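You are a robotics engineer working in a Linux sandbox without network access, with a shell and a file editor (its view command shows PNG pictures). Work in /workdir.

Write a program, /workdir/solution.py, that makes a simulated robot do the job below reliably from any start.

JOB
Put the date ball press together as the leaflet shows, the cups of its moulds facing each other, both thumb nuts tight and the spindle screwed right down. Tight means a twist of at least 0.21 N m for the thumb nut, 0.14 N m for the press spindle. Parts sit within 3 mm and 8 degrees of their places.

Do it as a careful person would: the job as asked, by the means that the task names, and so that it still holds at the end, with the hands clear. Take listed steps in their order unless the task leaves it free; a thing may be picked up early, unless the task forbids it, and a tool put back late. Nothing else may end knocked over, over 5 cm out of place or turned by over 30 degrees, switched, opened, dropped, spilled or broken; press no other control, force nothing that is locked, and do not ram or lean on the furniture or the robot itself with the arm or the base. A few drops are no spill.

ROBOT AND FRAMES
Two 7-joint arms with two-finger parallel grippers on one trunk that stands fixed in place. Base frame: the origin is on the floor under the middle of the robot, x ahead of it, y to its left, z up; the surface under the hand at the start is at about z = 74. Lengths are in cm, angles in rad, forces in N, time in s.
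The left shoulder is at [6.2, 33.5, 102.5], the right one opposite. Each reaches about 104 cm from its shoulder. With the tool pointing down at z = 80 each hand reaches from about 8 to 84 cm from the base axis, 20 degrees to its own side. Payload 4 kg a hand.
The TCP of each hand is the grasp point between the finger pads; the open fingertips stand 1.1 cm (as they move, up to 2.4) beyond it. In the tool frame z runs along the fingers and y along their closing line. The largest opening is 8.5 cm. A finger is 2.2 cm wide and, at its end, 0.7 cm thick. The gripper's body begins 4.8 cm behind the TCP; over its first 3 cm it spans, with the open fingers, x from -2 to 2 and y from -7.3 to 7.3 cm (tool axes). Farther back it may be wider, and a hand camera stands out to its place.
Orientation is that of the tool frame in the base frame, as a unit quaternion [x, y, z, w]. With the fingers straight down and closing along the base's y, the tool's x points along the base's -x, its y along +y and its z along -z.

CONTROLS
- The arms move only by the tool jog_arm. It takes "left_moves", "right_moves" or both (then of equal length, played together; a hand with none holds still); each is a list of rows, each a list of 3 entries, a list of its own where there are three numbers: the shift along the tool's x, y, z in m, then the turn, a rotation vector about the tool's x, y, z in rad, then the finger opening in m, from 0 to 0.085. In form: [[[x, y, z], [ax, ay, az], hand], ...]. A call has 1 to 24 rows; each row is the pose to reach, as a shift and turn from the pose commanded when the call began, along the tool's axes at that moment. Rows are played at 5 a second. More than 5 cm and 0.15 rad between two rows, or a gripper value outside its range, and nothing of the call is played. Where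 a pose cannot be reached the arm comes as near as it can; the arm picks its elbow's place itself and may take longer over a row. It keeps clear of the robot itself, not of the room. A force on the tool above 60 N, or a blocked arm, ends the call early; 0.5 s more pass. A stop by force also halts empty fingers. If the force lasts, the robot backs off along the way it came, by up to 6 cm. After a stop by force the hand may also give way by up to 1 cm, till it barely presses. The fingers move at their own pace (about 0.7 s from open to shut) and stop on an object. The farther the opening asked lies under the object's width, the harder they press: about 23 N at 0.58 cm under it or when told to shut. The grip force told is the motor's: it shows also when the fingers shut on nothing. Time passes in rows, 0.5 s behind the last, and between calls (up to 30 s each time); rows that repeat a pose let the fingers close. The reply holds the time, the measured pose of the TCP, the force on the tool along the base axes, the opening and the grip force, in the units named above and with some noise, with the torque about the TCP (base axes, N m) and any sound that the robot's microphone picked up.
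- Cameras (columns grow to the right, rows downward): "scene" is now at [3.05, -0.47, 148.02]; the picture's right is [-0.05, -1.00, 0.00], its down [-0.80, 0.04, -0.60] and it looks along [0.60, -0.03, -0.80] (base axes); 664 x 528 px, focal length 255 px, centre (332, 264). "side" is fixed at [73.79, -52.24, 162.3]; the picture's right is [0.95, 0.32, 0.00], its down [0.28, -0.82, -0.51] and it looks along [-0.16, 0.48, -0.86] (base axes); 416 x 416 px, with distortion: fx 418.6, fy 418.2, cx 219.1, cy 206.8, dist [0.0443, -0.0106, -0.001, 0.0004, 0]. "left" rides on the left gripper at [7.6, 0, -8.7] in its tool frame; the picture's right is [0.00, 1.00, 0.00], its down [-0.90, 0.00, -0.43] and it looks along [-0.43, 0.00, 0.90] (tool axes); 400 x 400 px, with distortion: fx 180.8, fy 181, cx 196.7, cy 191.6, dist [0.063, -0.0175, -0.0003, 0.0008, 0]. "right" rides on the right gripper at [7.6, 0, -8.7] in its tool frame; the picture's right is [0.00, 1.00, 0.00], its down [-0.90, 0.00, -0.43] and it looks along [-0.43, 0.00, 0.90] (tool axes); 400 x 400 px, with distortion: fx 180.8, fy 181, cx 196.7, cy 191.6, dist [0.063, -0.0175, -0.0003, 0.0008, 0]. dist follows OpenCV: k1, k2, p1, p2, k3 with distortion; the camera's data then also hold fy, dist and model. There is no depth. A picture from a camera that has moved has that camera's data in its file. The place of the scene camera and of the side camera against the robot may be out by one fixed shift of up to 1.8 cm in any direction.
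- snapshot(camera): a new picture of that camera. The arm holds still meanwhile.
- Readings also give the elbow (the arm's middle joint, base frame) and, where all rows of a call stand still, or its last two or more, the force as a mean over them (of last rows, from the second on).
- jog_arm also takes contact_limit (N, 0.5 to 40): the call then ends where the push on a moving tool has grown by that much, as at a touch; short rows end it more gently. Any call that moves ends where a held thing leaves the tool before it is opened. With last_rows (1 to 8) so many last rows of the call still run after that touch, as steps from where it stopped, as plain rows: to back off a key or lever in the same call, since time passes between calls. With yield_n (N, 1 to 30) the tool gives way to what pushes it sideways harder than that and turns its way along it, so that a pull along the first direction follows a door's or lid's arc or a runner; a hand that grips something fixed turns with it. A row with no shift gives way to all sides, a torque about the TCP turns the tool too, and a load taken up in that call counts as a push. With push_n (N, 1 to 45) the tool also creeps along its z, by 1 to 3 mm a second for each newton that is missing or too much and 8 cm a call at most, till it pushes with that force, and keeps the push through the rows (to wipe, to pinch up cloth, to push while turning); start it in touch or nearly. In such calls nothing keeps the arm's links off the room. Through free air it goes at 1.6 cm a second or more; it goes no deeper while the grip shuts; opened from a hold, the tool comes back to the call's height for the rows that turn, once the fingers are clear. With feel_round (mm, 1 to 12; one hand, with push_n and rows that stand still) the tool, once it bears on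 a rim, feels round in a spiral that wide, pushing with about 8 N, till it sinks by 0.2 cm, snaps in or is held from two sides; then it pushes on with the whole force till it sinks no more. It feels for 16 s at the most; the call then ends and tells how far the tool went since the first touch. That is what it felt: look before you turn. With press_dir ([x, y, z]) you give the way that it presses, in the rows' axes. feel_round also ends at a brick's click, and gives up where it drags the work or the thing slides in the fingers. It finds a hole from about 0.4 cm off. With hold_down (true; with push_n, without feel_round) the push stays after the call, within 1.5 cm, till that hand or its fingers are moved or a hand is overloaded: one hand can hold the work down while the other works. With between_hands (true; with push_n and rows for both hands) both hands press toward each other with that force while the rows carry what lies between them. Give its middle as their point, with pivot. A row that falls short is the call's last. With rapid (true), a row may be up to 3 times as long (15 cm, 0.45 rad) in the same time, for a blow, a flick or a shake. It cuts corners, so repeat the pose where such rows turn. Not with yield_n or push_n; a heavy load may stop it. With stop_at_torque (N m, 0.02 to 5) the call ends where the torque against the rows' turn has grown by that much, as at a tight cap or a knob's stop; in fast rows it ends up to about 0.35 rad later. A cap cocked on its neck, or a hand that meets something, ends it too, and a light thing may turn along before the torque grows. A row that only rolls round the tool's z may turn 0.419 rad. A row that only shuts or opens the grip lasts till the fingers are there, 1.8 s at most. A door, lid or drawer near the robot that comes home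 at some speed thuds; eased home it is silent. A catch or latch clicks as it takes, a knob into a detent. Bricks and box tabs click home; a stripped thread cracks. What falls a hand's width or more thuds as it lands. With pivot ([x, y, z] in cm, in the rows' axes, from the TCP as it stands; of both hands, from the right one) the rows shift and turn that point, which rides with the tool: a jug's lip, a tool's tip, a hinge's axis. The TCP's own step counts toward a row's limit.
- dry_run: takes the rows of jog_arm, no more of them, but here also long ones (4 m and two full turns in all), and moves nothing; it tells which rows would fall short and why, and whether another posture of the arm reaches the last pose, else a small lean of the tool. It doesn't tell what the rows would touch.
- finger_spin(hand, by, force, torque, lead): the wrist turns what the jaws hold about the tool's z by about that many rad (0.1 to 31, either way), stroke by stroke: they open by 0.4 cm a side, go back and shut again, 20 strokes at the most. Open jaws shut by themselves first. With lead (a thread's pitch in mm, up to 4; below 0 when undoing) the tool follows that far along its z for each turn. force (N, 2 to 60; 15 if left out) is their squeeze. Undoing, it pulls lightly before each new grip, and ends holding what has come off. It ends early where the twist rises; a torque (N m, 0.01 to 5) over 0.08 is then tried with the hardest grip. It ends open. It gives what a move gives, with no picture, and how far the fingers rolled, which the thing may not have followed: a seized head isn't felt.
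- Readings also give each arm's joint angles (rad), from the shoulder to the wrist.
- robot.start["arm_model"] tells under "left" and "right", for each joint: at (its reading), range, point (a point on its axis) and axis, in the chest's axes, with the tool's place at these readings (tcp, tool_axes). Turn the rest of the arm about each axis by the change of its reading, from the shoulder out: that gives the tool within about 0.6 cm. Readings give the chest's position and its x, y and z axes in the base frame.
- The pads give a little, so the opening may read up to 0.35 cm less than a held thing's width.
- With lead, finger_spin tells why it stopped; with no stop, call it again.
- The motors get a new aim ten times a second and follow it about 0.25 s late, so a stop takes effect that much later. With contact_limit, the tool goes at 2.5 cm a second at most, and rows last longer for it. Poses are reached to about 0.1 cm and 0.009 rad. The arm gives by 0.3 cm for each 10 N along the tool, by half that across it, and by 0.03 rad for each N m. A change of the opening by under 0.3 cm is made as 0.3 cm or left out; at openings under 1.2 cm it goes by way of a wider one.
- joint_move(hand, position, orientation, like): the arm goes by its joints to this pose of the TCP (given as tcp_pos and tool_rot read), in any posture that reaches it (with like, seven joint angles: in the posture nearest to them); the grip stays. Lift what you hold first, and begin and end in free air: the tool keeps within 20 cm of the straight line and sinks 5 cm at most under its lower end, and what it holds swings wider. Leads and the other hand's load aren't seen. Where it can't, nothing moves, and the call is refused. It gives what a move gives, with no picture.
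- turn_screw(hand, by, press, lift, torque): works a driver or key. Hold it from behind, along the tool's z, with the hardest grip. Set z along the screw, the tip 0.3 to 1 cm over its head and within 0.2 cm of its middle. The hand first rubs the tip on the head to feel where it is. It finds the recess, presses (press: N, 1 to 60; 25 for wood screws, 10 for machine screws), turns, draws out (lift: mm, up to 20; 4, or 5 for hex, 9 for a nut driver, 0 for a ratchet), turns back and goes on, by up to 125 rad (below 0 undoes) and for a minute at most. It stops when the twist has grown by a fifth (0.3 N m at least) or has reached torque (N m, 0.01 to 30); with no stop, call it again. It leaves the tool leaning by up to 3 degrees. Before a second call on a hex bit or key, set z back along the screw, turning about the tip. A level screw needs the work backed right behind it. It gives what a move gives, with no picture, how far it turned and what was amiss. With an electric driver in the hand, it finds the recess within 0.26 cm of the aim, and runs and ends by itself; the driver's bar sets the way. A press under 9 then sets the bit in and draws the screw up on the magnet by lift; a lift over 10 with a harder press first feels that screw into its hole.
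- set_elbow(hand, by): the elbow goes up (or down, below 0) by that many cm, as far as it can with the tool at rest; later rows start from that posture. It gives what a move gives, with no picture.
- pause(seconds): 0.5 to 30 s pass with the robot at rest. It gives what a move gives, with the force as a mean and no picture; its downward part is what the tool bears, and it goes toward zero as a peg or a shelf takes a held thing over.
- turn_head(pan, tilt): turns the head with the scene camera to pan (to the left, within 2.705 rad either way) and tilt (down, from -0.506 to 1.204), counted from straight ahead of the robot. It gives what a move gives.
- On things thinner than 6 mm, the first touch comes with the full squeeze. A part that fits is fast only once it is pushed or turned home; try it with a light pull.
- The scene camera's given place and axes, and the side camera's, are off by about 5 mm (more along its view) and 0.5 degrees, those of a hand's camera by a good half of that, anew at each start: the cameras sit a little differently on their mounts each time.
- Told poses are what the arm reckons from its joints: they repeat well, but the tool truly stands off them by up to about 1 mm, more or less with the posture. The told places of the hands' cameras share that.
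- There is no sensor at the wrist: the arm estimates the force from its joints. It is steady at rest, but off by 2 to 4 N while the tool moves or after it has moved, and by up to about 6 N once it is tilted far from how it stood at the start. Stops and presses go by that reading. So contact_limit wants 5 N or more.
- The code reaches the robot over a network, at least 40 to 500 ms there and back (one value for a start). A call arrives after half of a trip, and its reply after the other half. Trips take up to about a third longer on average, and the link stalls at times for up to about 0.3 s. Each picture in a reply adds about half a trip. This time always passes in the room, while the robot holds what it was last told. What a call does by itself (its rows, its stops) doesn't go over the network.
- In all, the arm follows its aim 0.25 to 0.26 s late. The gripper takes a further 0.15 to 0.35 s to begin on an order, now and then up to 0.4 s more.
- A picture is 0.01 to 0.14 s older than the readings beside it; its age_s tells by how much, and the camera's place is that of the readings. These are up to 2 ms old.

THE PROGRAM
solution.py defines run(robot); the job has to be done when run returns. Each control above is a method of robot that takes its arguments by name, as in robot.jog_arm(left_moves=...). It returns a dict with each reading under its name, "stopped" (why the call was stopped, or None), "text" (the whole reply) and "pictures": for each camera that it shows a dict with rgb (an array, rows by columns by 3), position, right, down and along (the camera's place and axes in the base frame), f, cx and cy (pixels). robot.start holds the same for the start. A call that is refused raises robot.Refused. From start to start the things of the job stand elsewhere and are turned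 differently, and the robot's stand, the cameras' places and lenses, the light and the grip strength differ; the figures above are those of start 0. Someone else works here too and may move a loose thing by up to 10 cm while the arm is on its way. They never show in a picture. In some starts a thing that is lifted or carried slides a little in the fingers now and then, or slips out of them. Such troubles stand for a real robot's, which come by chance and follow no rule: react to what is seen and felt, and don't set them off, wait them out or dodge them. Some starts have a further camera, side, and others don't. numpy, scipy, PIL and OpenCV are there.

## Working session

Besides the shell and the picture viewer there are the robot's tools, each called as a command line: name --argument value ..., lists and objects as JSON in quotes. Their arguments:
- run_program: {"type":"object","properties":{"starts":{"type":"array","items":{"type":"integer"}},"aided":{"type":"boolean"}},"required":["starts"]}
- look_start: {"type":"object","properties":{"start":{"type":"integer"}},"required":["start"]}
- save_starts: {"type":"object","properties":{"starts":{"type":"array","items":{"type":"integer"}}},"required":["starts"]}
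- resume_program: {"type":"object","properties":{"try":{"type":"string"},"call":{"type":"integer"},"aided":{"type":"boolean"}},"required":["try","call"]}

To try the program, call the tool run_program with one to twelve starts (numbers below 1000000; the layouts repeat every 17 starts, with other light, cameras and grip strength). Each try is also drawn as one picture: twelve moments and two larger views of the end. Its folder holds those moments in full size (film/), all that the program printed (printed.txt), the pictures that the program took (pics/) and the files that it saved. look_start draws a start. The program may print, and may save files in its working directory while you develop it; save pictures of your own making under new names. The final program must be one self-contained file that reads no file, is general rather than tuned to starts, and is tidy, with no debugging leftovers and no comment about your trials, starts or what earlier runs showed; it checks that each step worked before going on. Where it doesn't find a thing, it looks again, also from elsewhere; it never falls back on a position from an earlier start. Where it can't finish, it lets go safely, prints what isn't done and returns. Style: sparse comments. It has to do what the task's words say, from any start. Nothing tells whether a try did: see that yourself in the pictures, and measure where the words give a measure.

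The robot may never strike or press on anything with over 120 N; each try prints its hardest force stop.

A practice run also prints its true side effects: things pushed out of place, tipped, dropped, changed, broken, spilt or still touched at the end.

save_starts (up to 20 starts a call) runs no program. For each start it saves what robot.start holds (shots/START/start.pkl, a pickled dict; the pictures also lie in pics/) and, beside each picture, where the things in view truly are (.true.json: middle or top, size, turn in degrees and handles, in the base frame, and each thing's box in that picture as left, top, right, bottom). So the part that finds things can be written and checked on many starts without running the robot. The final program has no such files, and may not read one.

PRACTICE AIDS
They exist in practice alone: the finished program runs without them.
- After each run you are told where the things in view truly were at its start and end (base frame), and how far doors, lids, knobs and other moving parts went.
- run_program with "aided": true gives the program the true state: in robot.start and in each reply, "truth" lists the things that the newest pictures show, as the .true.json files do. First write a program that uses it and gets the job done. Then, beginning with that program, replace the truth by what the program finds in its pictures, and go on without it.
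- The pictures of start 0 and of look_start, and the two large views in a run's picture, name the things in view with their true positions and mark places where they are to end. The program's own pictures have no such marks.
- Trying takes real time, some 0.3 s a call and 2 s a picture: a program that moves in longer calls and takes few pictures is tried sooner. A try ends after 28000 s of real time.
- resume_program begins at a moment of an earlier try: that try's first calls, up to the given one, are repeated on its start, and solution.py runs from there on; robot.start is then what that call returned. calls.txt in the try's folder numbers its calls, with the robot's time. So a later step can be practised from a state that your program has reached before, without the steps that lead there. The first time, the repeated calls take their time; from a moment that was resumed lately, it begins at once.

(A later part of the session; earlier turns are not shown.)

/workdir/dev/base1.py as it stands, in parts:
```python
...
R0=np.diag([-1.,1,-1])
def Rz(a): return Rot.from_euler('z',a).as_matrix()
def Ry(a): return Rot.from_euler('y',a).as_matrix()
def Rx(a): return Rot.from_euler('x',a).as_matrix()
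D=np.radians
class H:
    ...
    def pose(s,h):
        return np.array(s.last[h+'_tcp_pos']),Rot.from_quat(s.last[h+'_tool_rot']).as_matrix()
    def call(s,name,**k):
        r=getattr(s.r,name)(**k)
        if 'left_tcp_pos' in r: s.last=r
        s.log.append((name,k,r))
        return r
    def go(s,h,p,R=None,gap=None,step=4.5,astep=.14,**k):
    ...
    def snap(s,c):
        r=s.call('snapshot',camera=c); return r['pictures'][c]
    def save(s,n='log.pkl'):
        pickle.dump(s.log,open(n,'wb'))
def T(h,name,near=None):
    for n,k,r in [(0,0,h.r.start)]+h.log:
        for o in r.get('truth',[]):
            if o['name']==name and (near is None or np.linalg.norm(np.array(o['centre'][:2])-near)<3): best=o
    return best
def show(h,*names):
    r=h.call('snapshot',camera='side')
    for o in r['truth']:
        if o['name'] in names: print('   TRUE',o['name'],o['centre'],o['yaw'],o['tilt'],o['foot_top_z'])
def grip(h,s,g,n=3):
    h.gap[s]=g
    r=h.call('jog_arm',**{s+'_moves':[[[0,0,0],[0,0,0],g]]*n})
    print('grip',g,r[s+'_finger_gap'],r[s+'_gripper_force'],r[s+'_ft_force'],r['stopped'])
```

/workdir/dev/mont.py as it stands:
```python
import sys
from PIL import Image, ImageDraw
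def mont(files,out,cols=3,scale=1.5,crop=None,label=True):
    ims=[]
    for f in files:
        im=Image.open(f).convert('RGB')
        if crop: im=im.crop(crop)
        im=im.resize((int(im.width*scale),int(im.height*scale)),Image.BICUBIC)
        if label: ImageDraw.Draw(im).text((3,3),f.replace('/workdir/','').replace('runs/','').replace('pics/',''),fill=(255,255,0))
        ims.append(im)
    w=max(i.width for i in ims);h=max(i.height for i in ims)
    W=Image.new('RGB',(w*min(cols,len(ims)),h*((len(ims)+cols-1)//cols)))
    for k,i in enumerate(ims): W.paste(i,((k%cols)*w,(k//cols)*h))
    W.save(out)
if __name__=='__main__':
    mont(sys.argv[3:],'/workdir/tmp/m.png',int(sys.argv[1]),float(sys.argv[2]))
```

View /workdir/tmp/m.png

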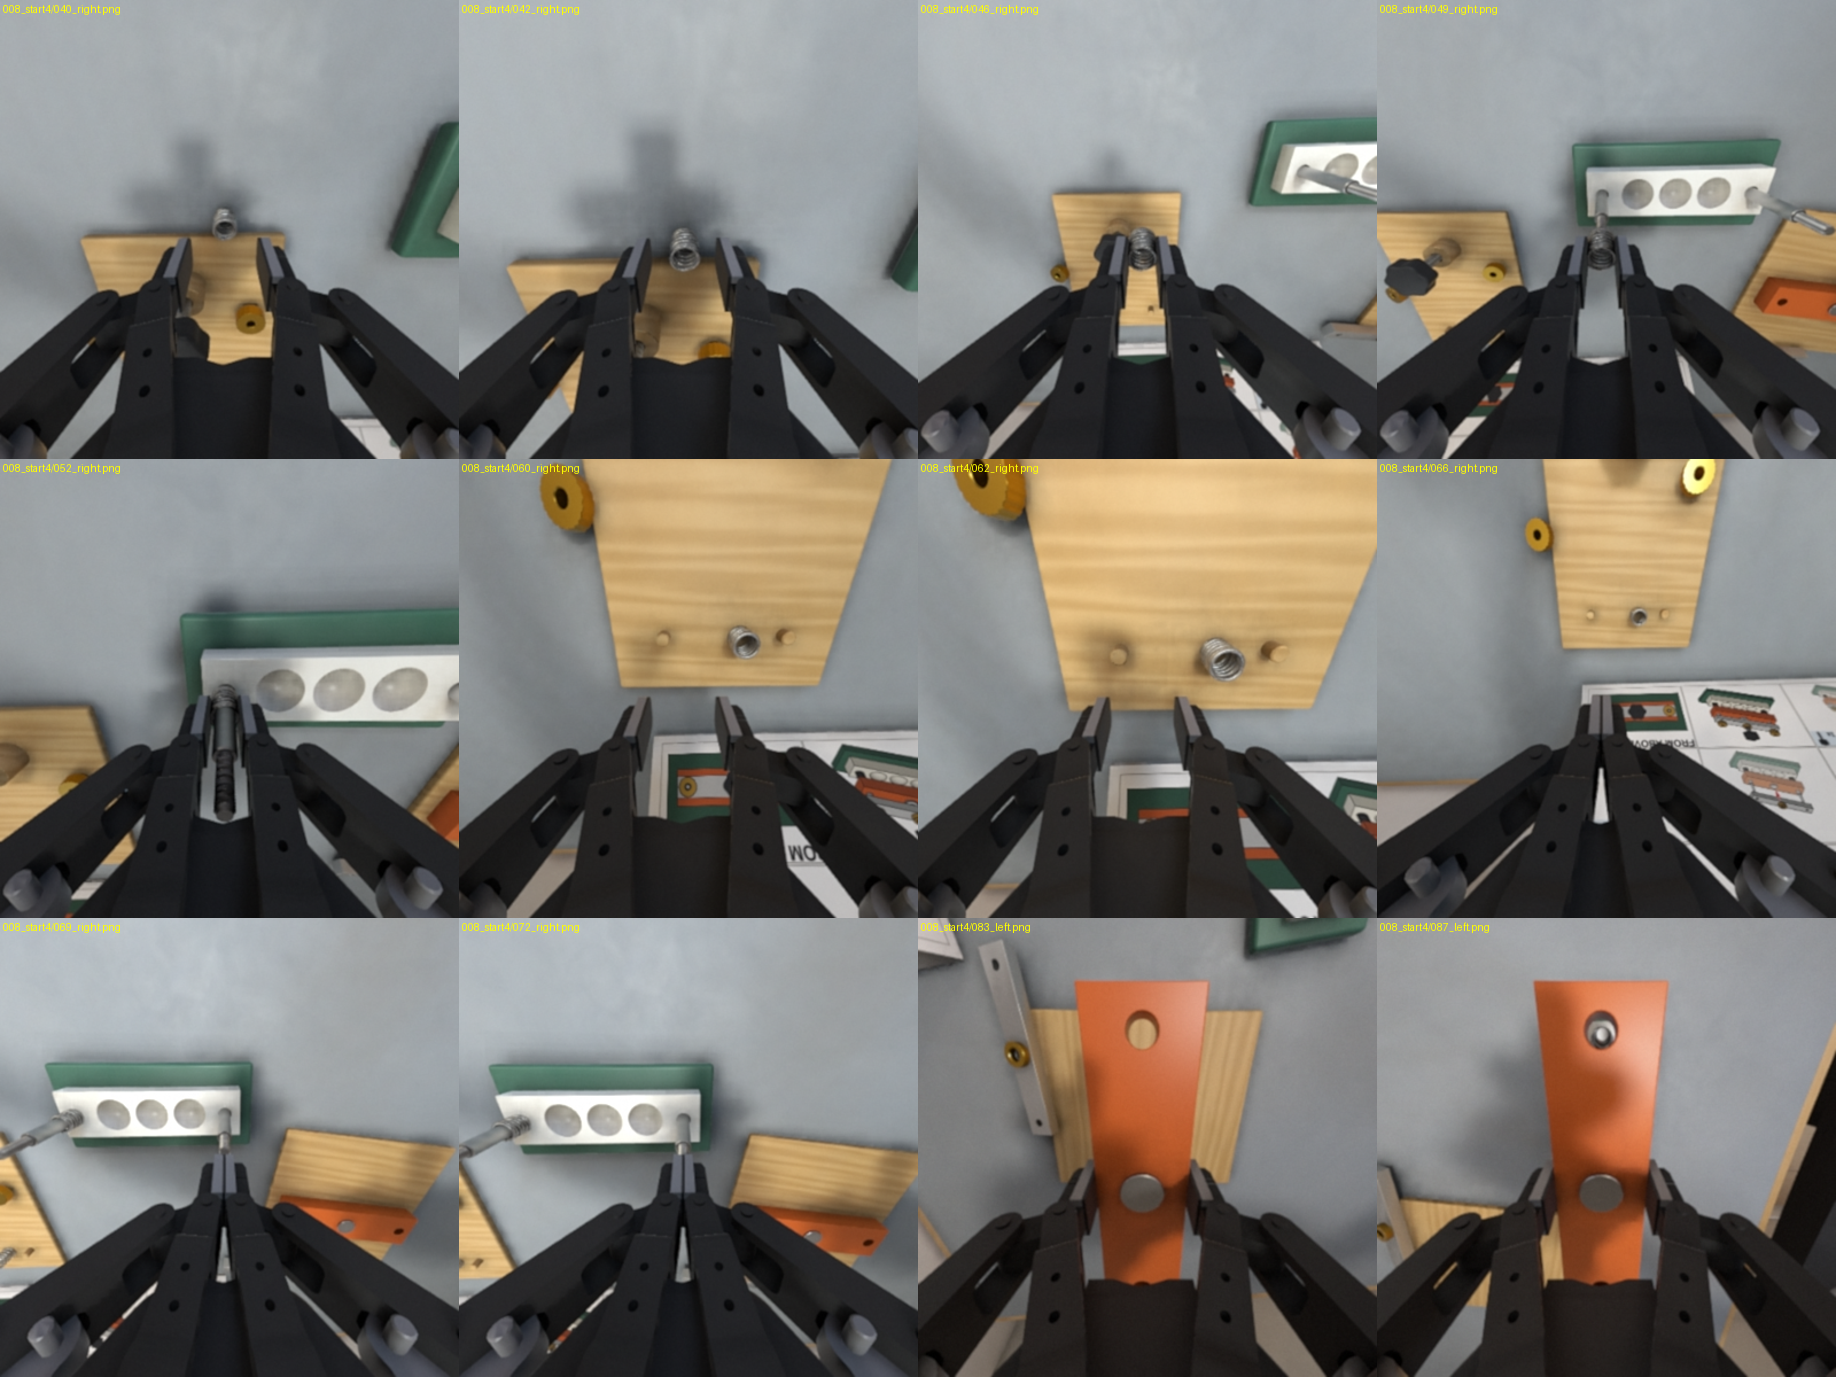

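```bash
cd /workdir; cat > dev/e6.py <<'EOF'
def run(robot):
    h=H(robot); h.gap['left']=0.0; h.gap['right']=.04
    h.go('left',[48,28,92])
    for sp,post in (([72.6,-27.8,76.2],[48.8,7.3]),):
        sp=np.array(sp); post=np.array(post+[0])
        R=Rz(D(60))@R0
        h.go('right',sp+[0,0,16],R,gap=.035)
        h.go('right',sp+[0,0,2.3],R)
        grip(h,'right',0.)
        h.go('right',sp+[0,0,17],R)
        h.go('right',post+[0,0,92],R0)
        h.go('right',post+[0,0,90.5],R0)
        h.go('right',post+[0,0,82],R0,step=.5,contact_limit=6)
        grip(h,'right',.035)
        h.go('right',post+[0,0,93],R0)
    h.go('right',[45,-30,100],R0)
    R=Rz(D(90))@R0@Ry(D(3))
    P=np.array([48.7+.2,-.55,0])
    h.go('left',P+[0,0,92],R)
    h.go('left',P+[0,0,89.5],R)
    r=h.go('left',P+[0,0,81],R,step=.4,contact_limit=6)
    show(h,'upper mould','press base','coil spring')
    if h.pose('left')[0][2]>84:
        r=h.call('jog_arm',left_moves=[[[0,0,0],[0,0,0],0]]*4,push_n=8,feel_round=3,press_dir=(R.T@[0,0,-1]).tolist())
        print(r['text'])
        show(h,'upper mould','press base')
    grip(h,'left',.07)
    h.go('left',P+[0,0,94],R)
    h.snap('left')
    R=Rz(D(86))@R0@Rx(D(8))
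    print(R[:,2])
    if R[0,2]<0: R=Rz(D(86))@R0@Rx(D(-8))
    c=np.array([78.3,16,75.2])
    h.go('left',c-R[:,2]*14,R,gap=.05)
    h.snap('left')
    h.go('left',c-R[:,2]*1.9,R,step=.7,contact_limit=8)
    h.snap('left')
    grip(h,'left',0.)
    h.go('left',c-R[:,2]*10,R)
    h.snap('left')
    show(h,'upper mould','press base','bridge bar')
    h.save()
EOF
cat dev/base1.py dev/e6.py > solution.py
```

```text
(no output)
```

resume_program --try "008_start4" --call 67 --aided true

```text
start 4: the program ran to its end; ended at 148 s after 26 calls; force stops 0; side effects: press bridge is still touched; picture: runs/009_start4/film.png
truly, at the start (base frame, cm): press base middle [62.6, -5.0, 80.1], turned 74.0 degrees; lower mould middle [50.0, 25.0, 75.8], turned -9.0 degrees; upper mould middle [66.2, 24.3, 76.2], turned -98.0 degrees; bridge bar middle [78.5, 16.0, 75.8], turned -94.0 degrees; coil spring middle [50.6, -25.6, 75.2], turned 0.0 degrees; coil spring middle [75.8, -32.0, 76.2], turned 70.0 degrees; thumb nut middle [60.5, -23.3, 75.7], turned 23.0 degrees; thumb nut middle [64.7, -38.5, 74.9], turned 13.0 degrees; press spindle middle [57.0, -29.0, 78.3], turned 90.0 degrees; peg board middle [64.5, -29.0, 75.6], turned -90.0 degrees; mould board middle [65.9, 24.4, 74.5], turned -98.0 degrees
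truly, at the end (base frame, cm): press base middle [48.8, -0.5, 80.1], turned 90.0 degrees; lower mould middle [48.7, -0.5, 76.9], turned 90.0 degrees; upper mould middle [48.9, -0.5, 81.3], turned -90.0 degrees; bridge bar middle [77.2, 16.3, 82.8], turned -96.0 degrees; coil spring middle [48.9, -8.4, 79.2], turned 0.0 degrees; coil spring middle [72.6, -27.8, 76.2], turned 69.0 degrees; thumb nut middle [60.5, -23.3, 75.7], turned 24.0 degrees; thumb nut middle [64.7, -38.5, 74.9], turned 13.0 degrees; press spindle middle [57.0, -29.0, 78.3], turned 90.0 degrees; mould board middle [66.3, 24.2, 74.5], turned -97.0 degrees; peg board middle [64.5, -29.0, 75.6], turned -90.0 degrees; leaflet middle [91.8, -13.8, 87.3], turned -89.0 degrees
 [-0.2, 0.01, -0.06] t 107.0
go right [48.8  7.3 92. ] err [-0.02  0.   -0.1 ] [-0.01   0.004 -0.004] stop None F [0.0, -1.1, 0.7] M [-0.04, -0.01, 0.0] t 109.6
go right [48.8  7.3 90.5] err [-0.04  0.    0.01] [0.01  0.002 0.008] stop None F [0.3, 0.1, 2.5] M [-0.24, 0.15, 0.02] t 110.6
go right [48.8  7.3 82. ] err [-0.02 -0.03  6.71] [ 0.008 -0.006 -0.002] stop stopped in row 7 (right hand): the force on the tool changed by as much as was asked; the commanded pose now lies on the row's line, as far along as the tool got F [0.3, 0.1, 1.3] M [-0.22, 0.14, 0.04] t 112.8
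grip 0.035 3.48 0.1 [0.4, 0.4, 0.9] None
go right [48.8  7.3 93. ] err [0.03 0.02 0.02] [ 0.002  0.004 -0.002] stop None F [0.3, -0.6, 0.3] M [-0.07, 0.2, 0.0] t 115.8
go right [ 45 -30 100] err [0.23 0.02 0.07] [-0.006 -0.002  0.006] stop None F [1.0, 0.8, -0.2] M [-0.23, 0.16, -0.04] t 119.2
go left [48.9  -0.55 92.  ] err [0.05 0.1  0.03] [-0.004 -0.003  0.003] stop None F [-1.2, -0.1, -0.4] M [0.02, -0.07, 0.05] t 122.2
go left [48.9  -0.55 89.5 ] err [-0.04 -0.07 -0.01] [ 0.004  0.003 -0.006] stop None F [-0.6, -1.0, -1.0] M [-0.02, -0.05, 0.06] t 123.3
go left [48.9  -0.55 81.  ] err [0.01 0.03 2.19] [-0.003  0.001 -0.   ] stop stopped in row 19 (left hand): the force on the tool changed by as much as was asked; the commanded pose now lies on the row's line, as far along as the tool got F [-0.5, -1.9, -1.4] M [0.17, 0.01, 0.05] t 127.9
   TRUE press base [48.8, -0.5, 80.1] 90.0 0 [74.0, 86.3]
   TRUE upper mould [48.9, -0.5, 81.6] -90.0 1 [80.2, 82.9]
   TRUE coil spring [48.9, -8.4, 79.2] 0.0 0 [78.0, 80.4]
   TRUE coil spring [72.6, -27.8, 76.2] 69.0 0 [75.0, 77.4]
grip 0.07 7.04 0.1 [-0.3, -1.2, -0.1] None
go left [48.9  -0.55 94.  ] err [-0.05 -0.07 -0.11] [ 0.003 -0.001  0.   ] stop None F [-0.9, -0.9, 1.2] M [0.12, -0.1, 0.12] t 133.1
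[ 0.13883408 -0.00970822 -0.99026807]
go left [76.36 16.14 89.06] err [ 0.01 -0.11  0.26] [0.002 0.004 0.003] stop None F [-0.1, -0.9, 1.0] M [0.24, 0.16, 0.0] t 136.8
go left [78.04 16.02 77.08] err [ 0.01 -0.03  0.4 ] [ 0.002 -0.002  0.002] stop None F [-1.8, 0.4, 6.1] M [0.04, 0.43, 0.04] t 142.9
grip 0.0 3.56 38.0 [0.2, -1.7, 7.7] None
go left [76.91 16.1  85.1 ] err [-0.02  0.08 -0.61] [ 0.002  0.004 -0.001] stop None F [-0.6, -1.7, -2.9] M [0.33, -0.08, -0.1] t 147.2
   TRUE press base [48.8, -0.5, 80.1] 90.0 0 [74.0, 86.3]
   TRUE upper mould [48.9, -0.5, 81.3] -90.0 3 [79.5, 83.0]
   TRUE bridge bar [77.2, 16.3, 82.8] -96.0 31 [80.9, 84.7]
```

```bash
cd /workdir; head -6 runs/009_start4/printed.txt | cut -c1-170; sed -n '1,200p' runs/009_start4/calls.txt | tail -27 | head -8; python3 dev/mont.py 4 1.15 $(ls runs/009_start4/pics/*_left.png | tail -4)
```

```text
go left [48 28 92] err [-0.01 -0.05  0.07] [-0.001 -0.004 -0.003] stop None F [-0.6, -2.3, -0.4] M [0.24, -0.1, -0.04] t 100.1
go right [ 72.6 -27.8  92.2] err [-8.8  -0.68  2.48] [ 0.002  0.001 -0.33 ] stop None F [-0.4, 0.0, 1.1] M [-0.12, 0.01, -0.11] t 102.9
go right [ 72.6 -27.8  78.5] err [-8.78 -0.63 15.94] [ 0.     0.    -0.332] stop None F [-0.7, 0.1, 1.4] M [-0.21, -0.02, -0.02] t 104.0
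grip 0.0 0.0 30.8 [-0.7, 0.1, 1.4] None
go right [ 72.6 -27.8  93.2] err [-8.69 -0.54  1.25] [ 0.002 -0.008 -0.33 ] stop None F [-0.8, -0.5, 1.0] M [-0.2, 0.01, -0.06] t 107.0
go right [48.8  7.3 92. ] err [-0.02  0.   -0.1 ] [-0.01   0.004 -0.004] stop None F [0.0, -1.1, 0.7] M [-0.04, -0.01, 0.0] t 109.6
67 97.8 s jog_arm
68 100.1 s jog_arm
69 102.9 s jog_arm
70 104.0 s jog_arm
71 106.0 s jog_arm
72 107.0 s jog_arm
73 109.6 s jog_arm
74 110.6 s jog_arm
```

View /workdir/tmp/m.png

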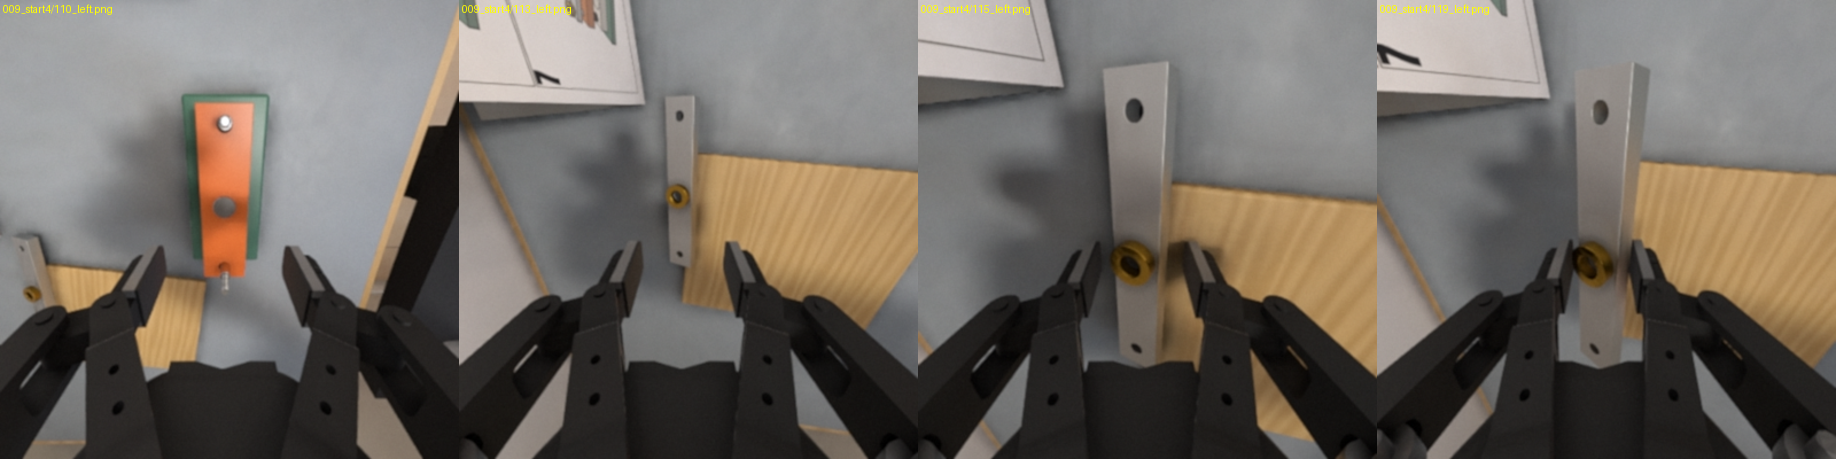

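```bash
cd /workdir; python3 -c "
import pickle
L=pickle.load(open('runs/009_start4/log.pkl','rb'))
for n,k,r in L[:4]:
    print(n,len(k.get('right_moves',[])),r['right_tcp_pos'],r['right_joint angles'],r['right_elbow'],[l for l in r['text'].split('\n') if not l.startswith(('left','right_','chest','head'))])
L=pickle.load(open('runs/008_start4/log.pkl','rb'))
for n,k,r in L:
    if 'right_moves' in k: print(r['right_tcp_pos'],r['right_joint angles'],r['right_elbow'])
" | awk 'NR<5 || NR%3==0'
```

```text
jog_arm 0 [45.06, -29.91, 100.25] [-0.654, 0.422, -1.042, 1.698, 0.391, 1.246, 2.665] [18.8, -43.9, 141.1] ['time: 100.1']
jog_arm 8 [63.8, -28.48, 94.68] [-0.342, 1.391, -2.018, 1.101, 1.606, 2.049, 3.065] [44.38, -48.2, 110.6] ['time: 102.9', 'right hand out of reach, approached as far as the arm can: row 6 (row 6: joint 6, 7 at its end (1 is at the shoulder); short by 2.0 cm and 0.07 rad)', "right joints allow a turn about the tool's z of: [6.109, 0.0]"]
jog_arm 5 [63.82, -28.43, 94.44] [-0.342, 1.393, -2.014, 1.105, 1.606, 2.044, 3.063] [44.41, -48.2, 110.51] ['time: 104.0', 'right hand out of reach, approached as far as the arm can: row 1 (row 1: joint 6, 7 at its end (1 is at the shoulder); short by 3.4 cm and 0.07 rad)', "right joints allow a turn about the tool's z of: [6.109, 0.0]"]
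jog_arm 3 [63.81, -28.43, 94.43] [-0.342, 1.393, -2.014, 1.105, 1.606, 2.044, 3.063] [44.41, -48.2, 110.51] ['time: 106.0', "right joints allow a turn about the tool's z of: [6.109, 0.0]"]
[50.56, -25.59, 81.15] [-0.337, 0.805, -0.796, 1.789, 0.735, 0.871, 2.337] [34.09, -43.59, 132.0]
[50.57, -25.61, 92.19] [-0.421, 0.649, -0.935, 1.66, 0.567, 1.124, 2.471] [28.5, -43.99, 136.3]
[48.89, -8.33, 81.99] [0.068, 0.85, -0.775, 1.627, 0.695, 0.962, 2.058] [37.31, -31.61, 130.61]
[75.69, -32.1, 91.99] [-0.072, 1.208, -0.744, 0.281, 0.686, 1.723, 3.018] [45.0, -36.49, 117.78]
[75.79, -32.04, 78.54] [-0.152, 1.297, -0.745, 0.586, 0.726, 1.407, 2.899] [45.81, -39.79, 114.32]
[48.78, 7.24, 90.52] [0.398, 0.909, -0.805, 1.14, 0.62, 1.326, 2.002] [36.6, -20.88, 128.71]
[48.73, 7.28, 92.96] [0.405, 0.88, -0.808, 1.108, 0.606, 1.372, 2.014] [35.81, -21.0, 129.61]
```

```bash
cd /workdir
mkdir -p dev/src; cat > dev/src/a_geom.py <<'EOF'
"""Assembles the date ball press. Lengths are in cm, in the base frame unless named otherwise."""
import cv2
import numpy as np
from scipy import ndimage
from scipy.spatial.transform import Rotation

X, Y, UP = np.eye(3)
TABLE = 74.0
rad = np.radians


class Trouble(Exception):
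    """A step went wrong; it may be tried again."""


# ---------------------------------------------------------------- geometry

def unit(v):
    v = np.asarray(v, float)
    return v / np.maximum(np.linalg.norm(v, axis=-1, keepdims=True), 1e-12)


def turn(w):
    return Rotation.from_rotvec(w).as_matrix()


def turn_between(a, b):
    axis = np.cross(a, b)
    if np.linalg.norm(axis) < 1e-9:
        axis = np.cross(a, X if abs(a[0]) < 0.9 else Y)
    return turn(unit(axis) * angle(a, b))


def angle(a, b):
    return float(np.arccos(np.clip(unit(a) @ unit(b), -1, 1)))


def heading(yaw):
    return np.array([np.cos(yaw), np.sin(yaw), 0.0])


def pointing_down(yaw, pitch=0.0):
    """Tool axes; the camera looks along the yaw, and a positive pitch raises it."""
    return turn(yaw * UP) @ np.diag([-1.0, 1.0, -1.0]) @ turn(pitch * Y)


class Pose:
    def __init__(self, p=(0, 0, 0), R=np.eye(3)):
        self.p, self.R = np.array(p, float), np.array(R, float)

    def __call__(self, points):
        return np.asarray(points, float) @ self.R.T + self.p

    def __matmul__(self, other):
        return Pose(self(other.p), self.R @ other.R)

    def __add__(self, shift):
        return Pose(self.p + shift, self.R)

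    @property
    def inverse(self):
        return Pose(-self.R.T @ self.p, self.R.T)

    @property
    def axis(self):
        return self.R[:, 2]

    @property
    def yaw(self):
        return float(np.arctan2(self.R[1, 0], self.R[0, 0]))

    @property
    def tilt(self):
        return angle(self.axis, UP)

    def nudged(self, step):
        return Pose(self.p + step[:3], turn(step[3:]) @ self.R)

    def step_to(self, other):
        return np.r_[other.p - self.p, Rotation.from_matrix(other.R @ self.R.T).as_rotvec()]

    def distance(self, other):
        return float(np.linalg.norm(other.p - self.p))


def level(x, y, z, yaw=0.0):
    return Pose([x, y, z], turn(yaw * UP))
EOF
cat > dev/kin.py <<'EOF'
class Chain:
    """Kinematics of one arm."""

    def __init__(self, model, chest):
        self.zero = np.array(model["at"])
        self.low, self.high = np.array(model["range"]).T
        self.points = chest(model["point"])
        self.axes = unit(np.array(model["axis"]) @ chest.R.T)
        self.tool = chest @ Pose(model["tcp"], Rotation.from_matrix(np.array(model["tool_axes"]).T).as_matrix())
        self.shoulder = self.points[1]
        self.hand_length = np.linalg.norm(self.points[5] - self.tool.p)
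        self.span = np.linalg.norm(self.points[3] - self.shoulder) + np.linalg.norm(self.points[5] - self.points[3])

    def forward(self, q):
        """The tool's pose and the joints' points and axes."""
        turns = turn(self.axes * (q - self.zero)[:, None])
        R, p, points, axes = np.eye(3), np.zeros(3), [], []
        for point, axis, M in zip(self.points, self.axes, turns):
            points.append(R @ point + p)
            axes.append(R @ axis)
            R = R @ M
            p = points[-1] - R @ point
        return Pose(p, R) @ self.tool, np.array(points), np.array(axes)

    def solve(self, pose, q, free=(0, 1, 2, 3, 4, 5, 6)):
        q, free, weight = np.array(q, float), list(free), np.array([1, 1, 1, 30, 30, 30]) / 30
        for _ in range(40):
            tool, points, axes = self.forward(q)
            error = tool.step_to(pose) * weight
            if np.abs(error).max() < 1e-3:
                return q
            J = (np.c_[np.cross(axes, tool.p - points), axes] * weight).T[:, free]
            step = J.T @ np.linalg.solve(J @ J.T + 1e-4 * np.eye(6), error)
            q[free] += step / max(1.0, np.abs(step).max() / 0.5)
        return None

    def margin(self, q):
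        return float(np.minimum(q - self.low, self.high - q).min())

    def in_reach(self, pose):
        return 27 < np.linalg.norm(pose.p - pose.axis * self.hand_length - self.shoulder) < self.span - 0.9

    def follow(self, q, poses):
        """The least room that the joints keep while the tool goes straight through the poses."""
        room, at = self.margin(q), self.forward(q)[0]
        for pose in poses:
            step = at.step_to(pose)
            n = int(max(np.linalg.norm(step[:3]) / 6, np.linalg.norm(step[3:]) / 0.4)) + 1
            for i in range(1, n + 1):
                q = self.solve(at.nudged(step * i / n), q)
                if q is None:
                    return -1.0
                room = min(room, self.margin(q))
            at = pose
        return room

    def posture(self, poses, near):
        """Joint angles with the elbow up for the first pose, from which the others can be reached."""
        if not all(map(self.in_reach, poses)):
            return None
        wrist = poses[0].p - poses[0].axis * self.hand_length - self.shoulder
        swing = np.arctan2(wrist[1], wrist[0]) * self.axes[0, 2]
        found = []
        for swivel in (-0.6, -0.2, -1.0, 0.2):
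            q = self.solve(poses[0], [swing + 0.3, 0.7, swivel, 1.4, 0.4, 1.0, near[6]], (0, 1, 3, 4, 5, 6))
            if q is None:
                continue
            for flip in (q, np.r_[q[:4], q[4] + np.pi, -q[5], q[6] + np.pi]):
                flip = (flip + np.pi) % (2 * np.pi) - np.pi
                if self.margin(flip) < 0.1 or flip[1] < 0 or abs(flip[4]) > 2.3:
                    continue
                room = self.follow(flip, poses[1:])
                if room > 0.1:
                    found.append((min(room, 0.35) * 8 - abs(swivel + 0.6) - 0.2 * np.abs(flip - near).sum(), flip))
                if room > 0.35 and len(found) == 1:
                    return flip
        return max(found, key=lambda f: f[0])[1] if found else None
EOF
cat > dev/base2.py <<'EOF'
import pickle
class Arm0:
    def __init__(s,h,side):
        s.h=h; s.side=side; st=h.r.start
        m=st.get('arm_model') or pickle.load(open('/workdir/shots/4/start.pkl','rb'))['arm_model']
        s.chain=Chain(m[side],Pose(st['chest position'],np.array(st['chest axes']).T))
    def q(s): return np.array(s.h.last[s.side+'_joint angles'])
    def travel(s,*poses):
        q=s.chain.posture(poses,s.q())
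        if q is None: raise Trouble('no posture')
        t0=s.h.last['time']
        r=s.h.call('joint_move',hand=s.side,position=poses[0].p.tolist(),orientation=Rotation.from_matrix(poses[0].R).as_quat().tolist(),like=q.tolist())
        print('travel',s.side,np.round(poses[0].p,1),'err',np.round(Pose(*s.h.pose(s.side)).step_to(poses[0]),3),'dq',np.round(s.q()-q,2),'dt',round(r['time']-t0,1),r['stopped'])
def extra(r): return [l for l in r['text'].split('\n') if not l.startswith(('left_','right_','chest','head','time')) and 'joints allow' not in l]
EOF
cat > dev/e7.py <<'EOF'
def run(robot):
    h=H(robot); h.gap['left']=0.0; h.gap['right']=.035
    print('arm_model' in robot.start)
    L=Arm0(h,'left'); Rr=Arm0(h,'right')
    sp=np.array([72.6,-27.8,76.2]); post=np.array([48.8,7.3,0])
    R=pointing_down(D(-60))
    grip(h,'right',.035,1)
    Rr.travel(Pose(sp+[0,0,10],R),Pose(sp+[0,0,2.3],R))
    h.go('right',sp+[0,0,2.3],R)
    grip(h,'right',0.)
    h.go('right',sp+[0,0,17],R)
    Rr.travel(Pose(post+[0,0,92],R0))
    h.go('right',post+[0,0,90.5],R0)
    h.go('right',post+[0,0,82],R0,step=.5,contact_limit=6)
    grip(h,'right',.035)
    h.go('right',post+[0,0,93],R0)
    Rr.travel(Pose([45,-35,100],pointing_down(D(-30))))
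    R=Rz(D(90))@R0@Ry(D(3))
    P=np.array([48.7-.2,-.55,0])
    L.travel(Pose(P+[0,0,92],R))
    h.go('left',P+[0,0,89.5],R)
    r=h.go('left',P+[0,0,81],R,step=.4,contact_limit=6)
    show(h,'upper mould','press base','coil spring')
    if h.pose('left')[0][2]>84:
        r=h.call('jog_arm',left_moves=[[[0,0,0],[0,0,0],0]]*4,push_n=8,feel_round=3,press_dir=(R.T@[0,0,-1]).tolist())
        print(extra(r))
        show(h,'upper mould','press base')
    grip(h,'left',.07)
    h.go('left',P+[0,0,94],R)
    R=Rz(D(86))@R0@Rx(D(8))
    if R[0,2]<0: R=Rz(D(86))@R0@Rx(D(-8))
    c=np.array([78.3,16,75.6])
    grip(h,'left',.05,1)
    L.travel(Pose(c-R[:,2]*14,R),Pose(c-R[:,2]*2.2,R))
    h.go('left',c-R[:,2]*2.2,R,step=.7,contact_limit=8)
    grip(h,'left',0.)
    h.go('left',c-R[:,2]*10,R)
    show(h,'bridge bar')
    R=Rz(D(86))@R0@Rx(D(-15))
    if R[0,2]>0: R=Rz(D(86))@R0@Rx(D(15))
    L.travel(Pose([42,30,84],R))
    h.go('left',[42,30,75],R,step=.5,contact_limit=6)
    show(h,'bridge bar')
    grip(h,'left',.05)
    h.go('left',[42,30,86],pointing_down(D(86)))
    h.snap('left')
    show(h,'bridge bar','upper mould')
    h.save()
EOF
cat dev/src/a_geom.py dev/kin.py dev/base1.py dev/base2.py dev/e7.py > solution.py
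```

```text
(no output)
```

resume_program --try "009_start4" --call 68 --aided true

```text
start 4: the program ran to its end; ended at 168 s after 32 calls; force stops 0; side effects: none; picture: runs/010_start4/film.png
truly, at the start (base frame, cm): press base middle [62.6, -5.0, 80.1], turned 74.0 degrees; lower mould middle [50.0, 25.0, 75.8], turned -9.0 degrees; upper mould middle [66.2, 24.3, 76.2], turned -98.0 degrees; bridge bar middle [78.5, 16.0, 75.8], turned -94.0 degrees; coil spring middle [50.6, -25.6, 75.2], turned 0.0 degrees; coil spring middle [75.8, -32.0, 76.2], turned 70.0 degrees; thumb nut middle [60.5, -23.3, 75.7], turned 23.0 degrees; thumb nut middle [64.7, -38.5, 74.9], turned 13.0 degrees; press spindle middle [57.0, -29.0, 78.3], turned 90.0 degrees; peg board middle [64.5, -29.0, 75.6], turned -90.0 degrees; mould board middle [65.9, 24.4, 74.5], turned -98.0 degrees
truly, at the end (base frame, cm): press base middle [48.8, -0.5, 80.1], turned 90.0 degrees; lower mould middle [48.7, -0.5, 76.9], turned 90.0 degrees; upper mould middle [48.8, -0.5, 81.3], turned -90.0 degrees; bridge bar middle [40.8, 30.1, 75.1], turned -96.0 degrees; coil spring middle [48.9, -8.4, 79.2], turned 0.0 degrees; coil spring middle [61.3, -3.0, 75.2], turned 121.0 degrees; thumb nut middle [60.5, -23.3, 75.7], turned 24.0 degrees; thumb nut middle [64.7, -38.5, 74.9], turned 13.0 degrees; press spindle middle [57.0, -29.0, 78.3], turned 90.0 degrees; mould board middle [65.9, 24.4, 74.5], turned -98.0 degrees; peg board middle [64.5, -29.0, 75.6], turned -90.0 degrees
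.6 92. ] err [0.04  0.04  0.07  0.001 0.    0.006] dq [ 0.01 -0.    0.01  0.   -0.01 -0.01  0.01] dt 3.2 None
go left [48.5  -0.55 89.5 ] err [0.05 0.05 0.14] [-0.003 -0.001  0.006] stop None F [0.5, -1.6, -0.3] M [0.18, 0.13, 0.01] t 127.3
go left [48.5  -0.55 81.  ] err [0.06 0.04 5.37] [-0.004 -0.006  0.006] stop stopped in row 11 (left hand): the force on the tool changed by as much as was asked; the commanded pose now lies on the row's line, as far along as the tool got F [0.6, -0.4, -0.5] M [-0.05, 0.25, -0.01] t 130.3
   TRUE press base [48.8, -0.5, 80.1] 90.0 0 [74.0, 86.3]
   TRUE upper mould [48.6, -0.4, 85.0] -90.0 0 [83.8, 86.3]
   TRUE coil spring [48.9, -8.4, 79.2] 0.0 0 [78.0, 80.4]
   TRUE coil spring [61.3, -3.0, 75.2] 121.0 0 [74.0, 76.4]
['the left tool went since the first touch: [0.2, 0.02, -3.77]', 'stopped in row 4 (left hand): it sank and bears again, or is held from two sides; the commanded pose is now the measured one']
   TRUE press base [48.8, -0.5, 80.1] 90.0 0 [74.0, 86.3]
   TRUE upper mould [48.8, -0.5, 81.3] -90.0 3 [79.5, 83.0]
grip 0.07 7.04 0.1 [-0.5, 0.2, 1.2] None
go left [48.5  -0.55 94.  ] err [0.02 0.08 0.05] [-0.007 -0.    -0.003] stop None F [-0.7, -0.5, 1.9] M [0.14, 0.08, 0.01] t 141.0
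grip 0.05 5.04 0.1 [-0.8, 0.0, 1.7] None
travel left [76.4 16.1 89.5] err [ 0.026 -0.064  0.044  0.001 -0.004  0.001] dq [ 0.01 -0.    0.04 -0.01 -0.04 -0.    0.02] dt 2.9 None
go left [77.99 16.02 77.78] err [ 0.13 -0.03  0.08] [-0.001 -0.005  0.   ] stop None F [0.1, -0.5, 0.5] M [0.11, 0.11, -0.04] t 150.9
grip 0.0 3.04 38.5 [-0.7, -1.6, 3.4] None
go left [76.91 16.1  85.5 ] err [-0.19 -0.06 -0.5 ] [ 0.002  0.004 -0.001] stop None F [-1.5, 0.4, -1.7] M [0.0, -0.18, 0.13] t 154.2
   TRUE bridge bar [77.1, 16.1, 82.5] -94.0 5 [81.2, 83.8]
travel left [42. 30. 84.] err [-0.04   0.    -0.06  -0.003  0.001 -0.002] dq [-0.    0.   -0.01 -0.    0.    0.   -0.01] dt 4.6 None
go left [42 30 75] err [ 0.1  -0.1   3.53] [ 0.003 -0.001  0.002] stop stopped in row 13 (left hand): the held thing left the tool; the commanded pose is now the measured one F [-1.4, 0.1, 6.0] M [0.02, -0.05, 0.08] t 162.4
   TRUE bridge bar [40.4, 30.1, 75.1] -96.0 0 [74.0, 76.2]
grip 0.05 5.04 0.1 [-1.6, -0.4, 0.4] None
go left [42 30 86] err [-0.02  0.08 -0.08] [ 0.003 -0.003  0.002] stop None F [-1.9, 0.4, 0.0] M [-0.04, -0.13, -0.07] t 166.5
   TRUE upper mould [48.8, -0.5, 81.3] -90.0 3 [79.5, 83.0]
   TRUE bridge bar [40.8, 30.1, 75.1] -96.0 0 [74.0, 76.2]
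```

```bash
cd /workdir; head -14 runs/010_start4/printed.txt | cut -c1-220; tail -32 runs/010_start4/calls.txt | head -14
```

```text
True
grip 0.035 3.48 0.0 [-0.2, 0.0, 1.3] None
travel right [ 72.6 -27.8  86.2] err [-0.01  -0.02  -0.03   0.001 -0.003 -0.004] dq [ 0.    0.   -0.   -0.01  0.    0.01  0.01] dt 3.5 None
go right [ 72.6 -27.8  78.5] err [ 0.06 -0.06  0.  ] [-0.002  0.004 -0.004] stop None F [-0.6, 0.2, 1.5] M [-0.02, 0.0, -0.04] t 105.9
grip 0.0 1.84 37.7 [0.1, -0.4, 2.6] None
go right [ 72.6 -27.8  93.2] err [ 0.06 -0.13 -0.13] [ 0.001  0.002 -0.004] stop None F [0.0, 0.1, 1.1] M [-0.11, 0.04, 0.0] t 110.2
travel right [48.8  7.3 92. ] err [-9.14e+00  7.01e+00 -3.90e-01 -6.00e-03  0.00e+00  2.89e-01] dq [-0.16  0.07 -0.01 -0.15  0.02  0.08 -0.08] dt 2.1 stopped (right hand): the held thing left the tool; the commanded pose
go right [48.8  7.3 90.5] err [ 0.84 -0.79  0.  ] [-0.008 -0.008 -0.016] stop None F [0.3, 0.3, 2.1] M [-0.32, 0.07, -0.09] t 113.7
go right [48.8  7.3 82. ] err [ 0.68 -0.55  6.7 ] [-0.008 -0.006 -0.018] stop stopped in row 6 (right hand): the force on the tool changed by as much as was asked; the commanded pose now lies on the row's line, as far al
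grip 0.035 3.48 0.2 [0.5, -0.5, 0.0] None
go right [48.8  7.3 93. ] err [-0.01  0.02 -0.03] [0.    0.006 0.   ] stop None F [0.4, -0.1, 0.8] M [-0.09, -0.03, -0.04] t 119.5
travel right [ 45. -35. 100.] err [ 0.07   0.04  -0.01  -0.004  0.001 -0.004] dq [-0.   -0.    0.01  0.   -0.01 -0.    0.01] dt 3.5 None
travel left [48.5 -0.6 92. ] err [0.04  0.04  0.07  0.001 0.    0.006] dq [ 0.01 -0.    0.01  0.   -0.01 -0.01  0.01] dt 3.2 None
go left [48.5  -0.55 89.5 ] err [0.05 0.05 0.14] [-0.003 -0.001  0.006] stop None F [0.5, -1.6, -0.3] M [0.18, 0.13, 0.01] t 127.3
69 101.1 s jog_arm
70 104.6 s joint_move
71 105.9 s jog_arm
72 107.8 s jog_arm
73 110.2 s jog_arm
74 112.3 s joint_move
75 113.7 s jog_arm
76 115.7 s jog_arm
77 118.5 s jog_arm
78 119.5 s jog_arm
79 123.0 s joint_move
80 126.2 s joint_move
81 127.3 s jog_arm
82 130.3 s jog_arm
```

View /workdir/runs/010_start4/film.png

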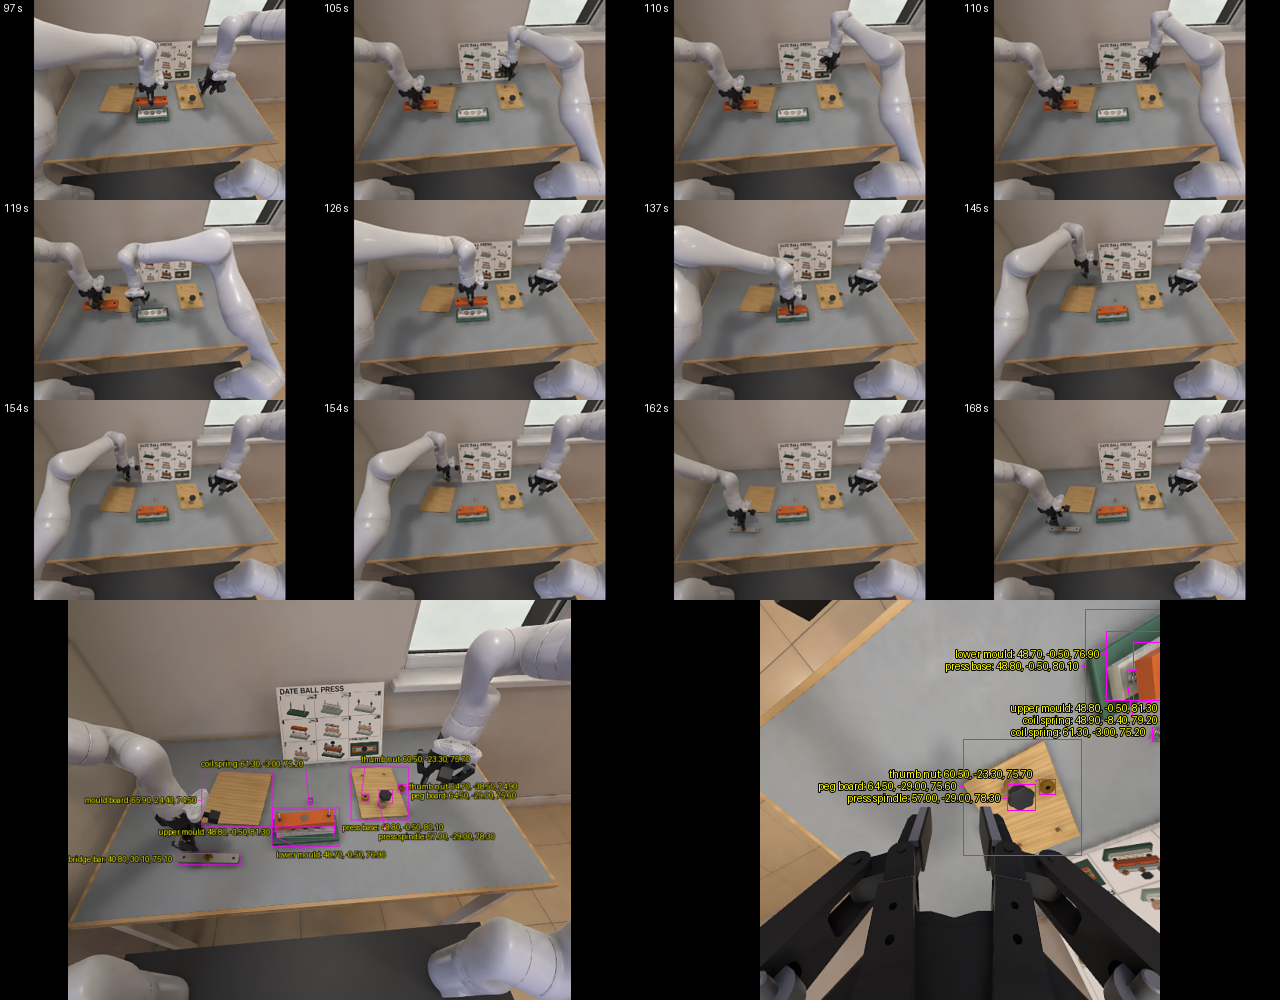

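```bash
cd /workdir
cat > dev/e8.py <<'EOF'
def run(robot):
    h=H(robot); h.gap['left']=0.0; h.gap['right']=.035
    L=Arm0(h,'left'); Rr=Arm0(h,'right')
    sp=np.array([61.3,-3.0,75.2]); post=np.array([48.8,7.3,0])
    R=pointing_down(D(-90))
    grip(h,'right',.035,1)
    Rr.travel(Pose(sp+[0,0,17],R),Pose(sp+[0,0,2.3],R))
    h.go('right',sp+[0,0,2.3],R)
    grip(h,'right',0.)
    h.go('right',sp+[0,0,17],R)
    Rr.travel(Pose(post+[0,0,92],R0))
    h.go('right',post+[0,0,90.5],R0)
    h.go('right',post+[0,0,82],R0,step=.5,contact_limit=6)
    grip(h,'right',.035)
    h.go('right',post+[0,0,93],R0)
    Rr.travel(Pose([45,-35,100],pointing_down(D(-30))))
    R=Rz(D(90))@R0@Ry(D(3))
    P=np.array([48.7,-.55,0])
    L.travel(Pose(P+[0,0,92],R))
    h.go('left',P+[0,0,89.5],R)
    r=h.go('left',P+[0,0,81],R,step=.4,contact_limit=6)
    if h.pose('left')[0][2]>84:
        r=h.call('jog_arm',left_moves=[[[0,0,0],[0,0,0],0]]*4,push_n=8,feel_round=3,press_dir=(R.T@[0,0,-1]).tolist())
        print(extra(r))
    grip(h,'left',.07)
    h.go('left',P+[0,0,94],R)
    R=Rz(D(86))@R0@Rx(D(8))
    if R[0,2]<0: R=Rz(D(86))@R0@Rx(D(-8))
    c=np.array([78.3,16,75.6])
    grip(h,'left',.05,1)
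    L.travel(Pose(c-R[:,2]*14,R),Pose(c-R[:,2]*2.2,R))
    h.go('left',c-R[:,2]*2.2,R,step=.7,contact_limit=8)
    grip(h,'left',0.)
    h.go('left',c-R[:,2]*16,R)
    R=pointing_down(D(90))
    L.travel(Pose(P+[0,0,92],R))
    h.snap('left')
    show(h,'bridge bar','upper mould','coil spring','press base')
    h.save()
EOF
cat dev/src/a_geom.py dev/kin.py dev/base1.py dev/base2.py dev/e8.py > solution.py
```

```text
(no output)
```

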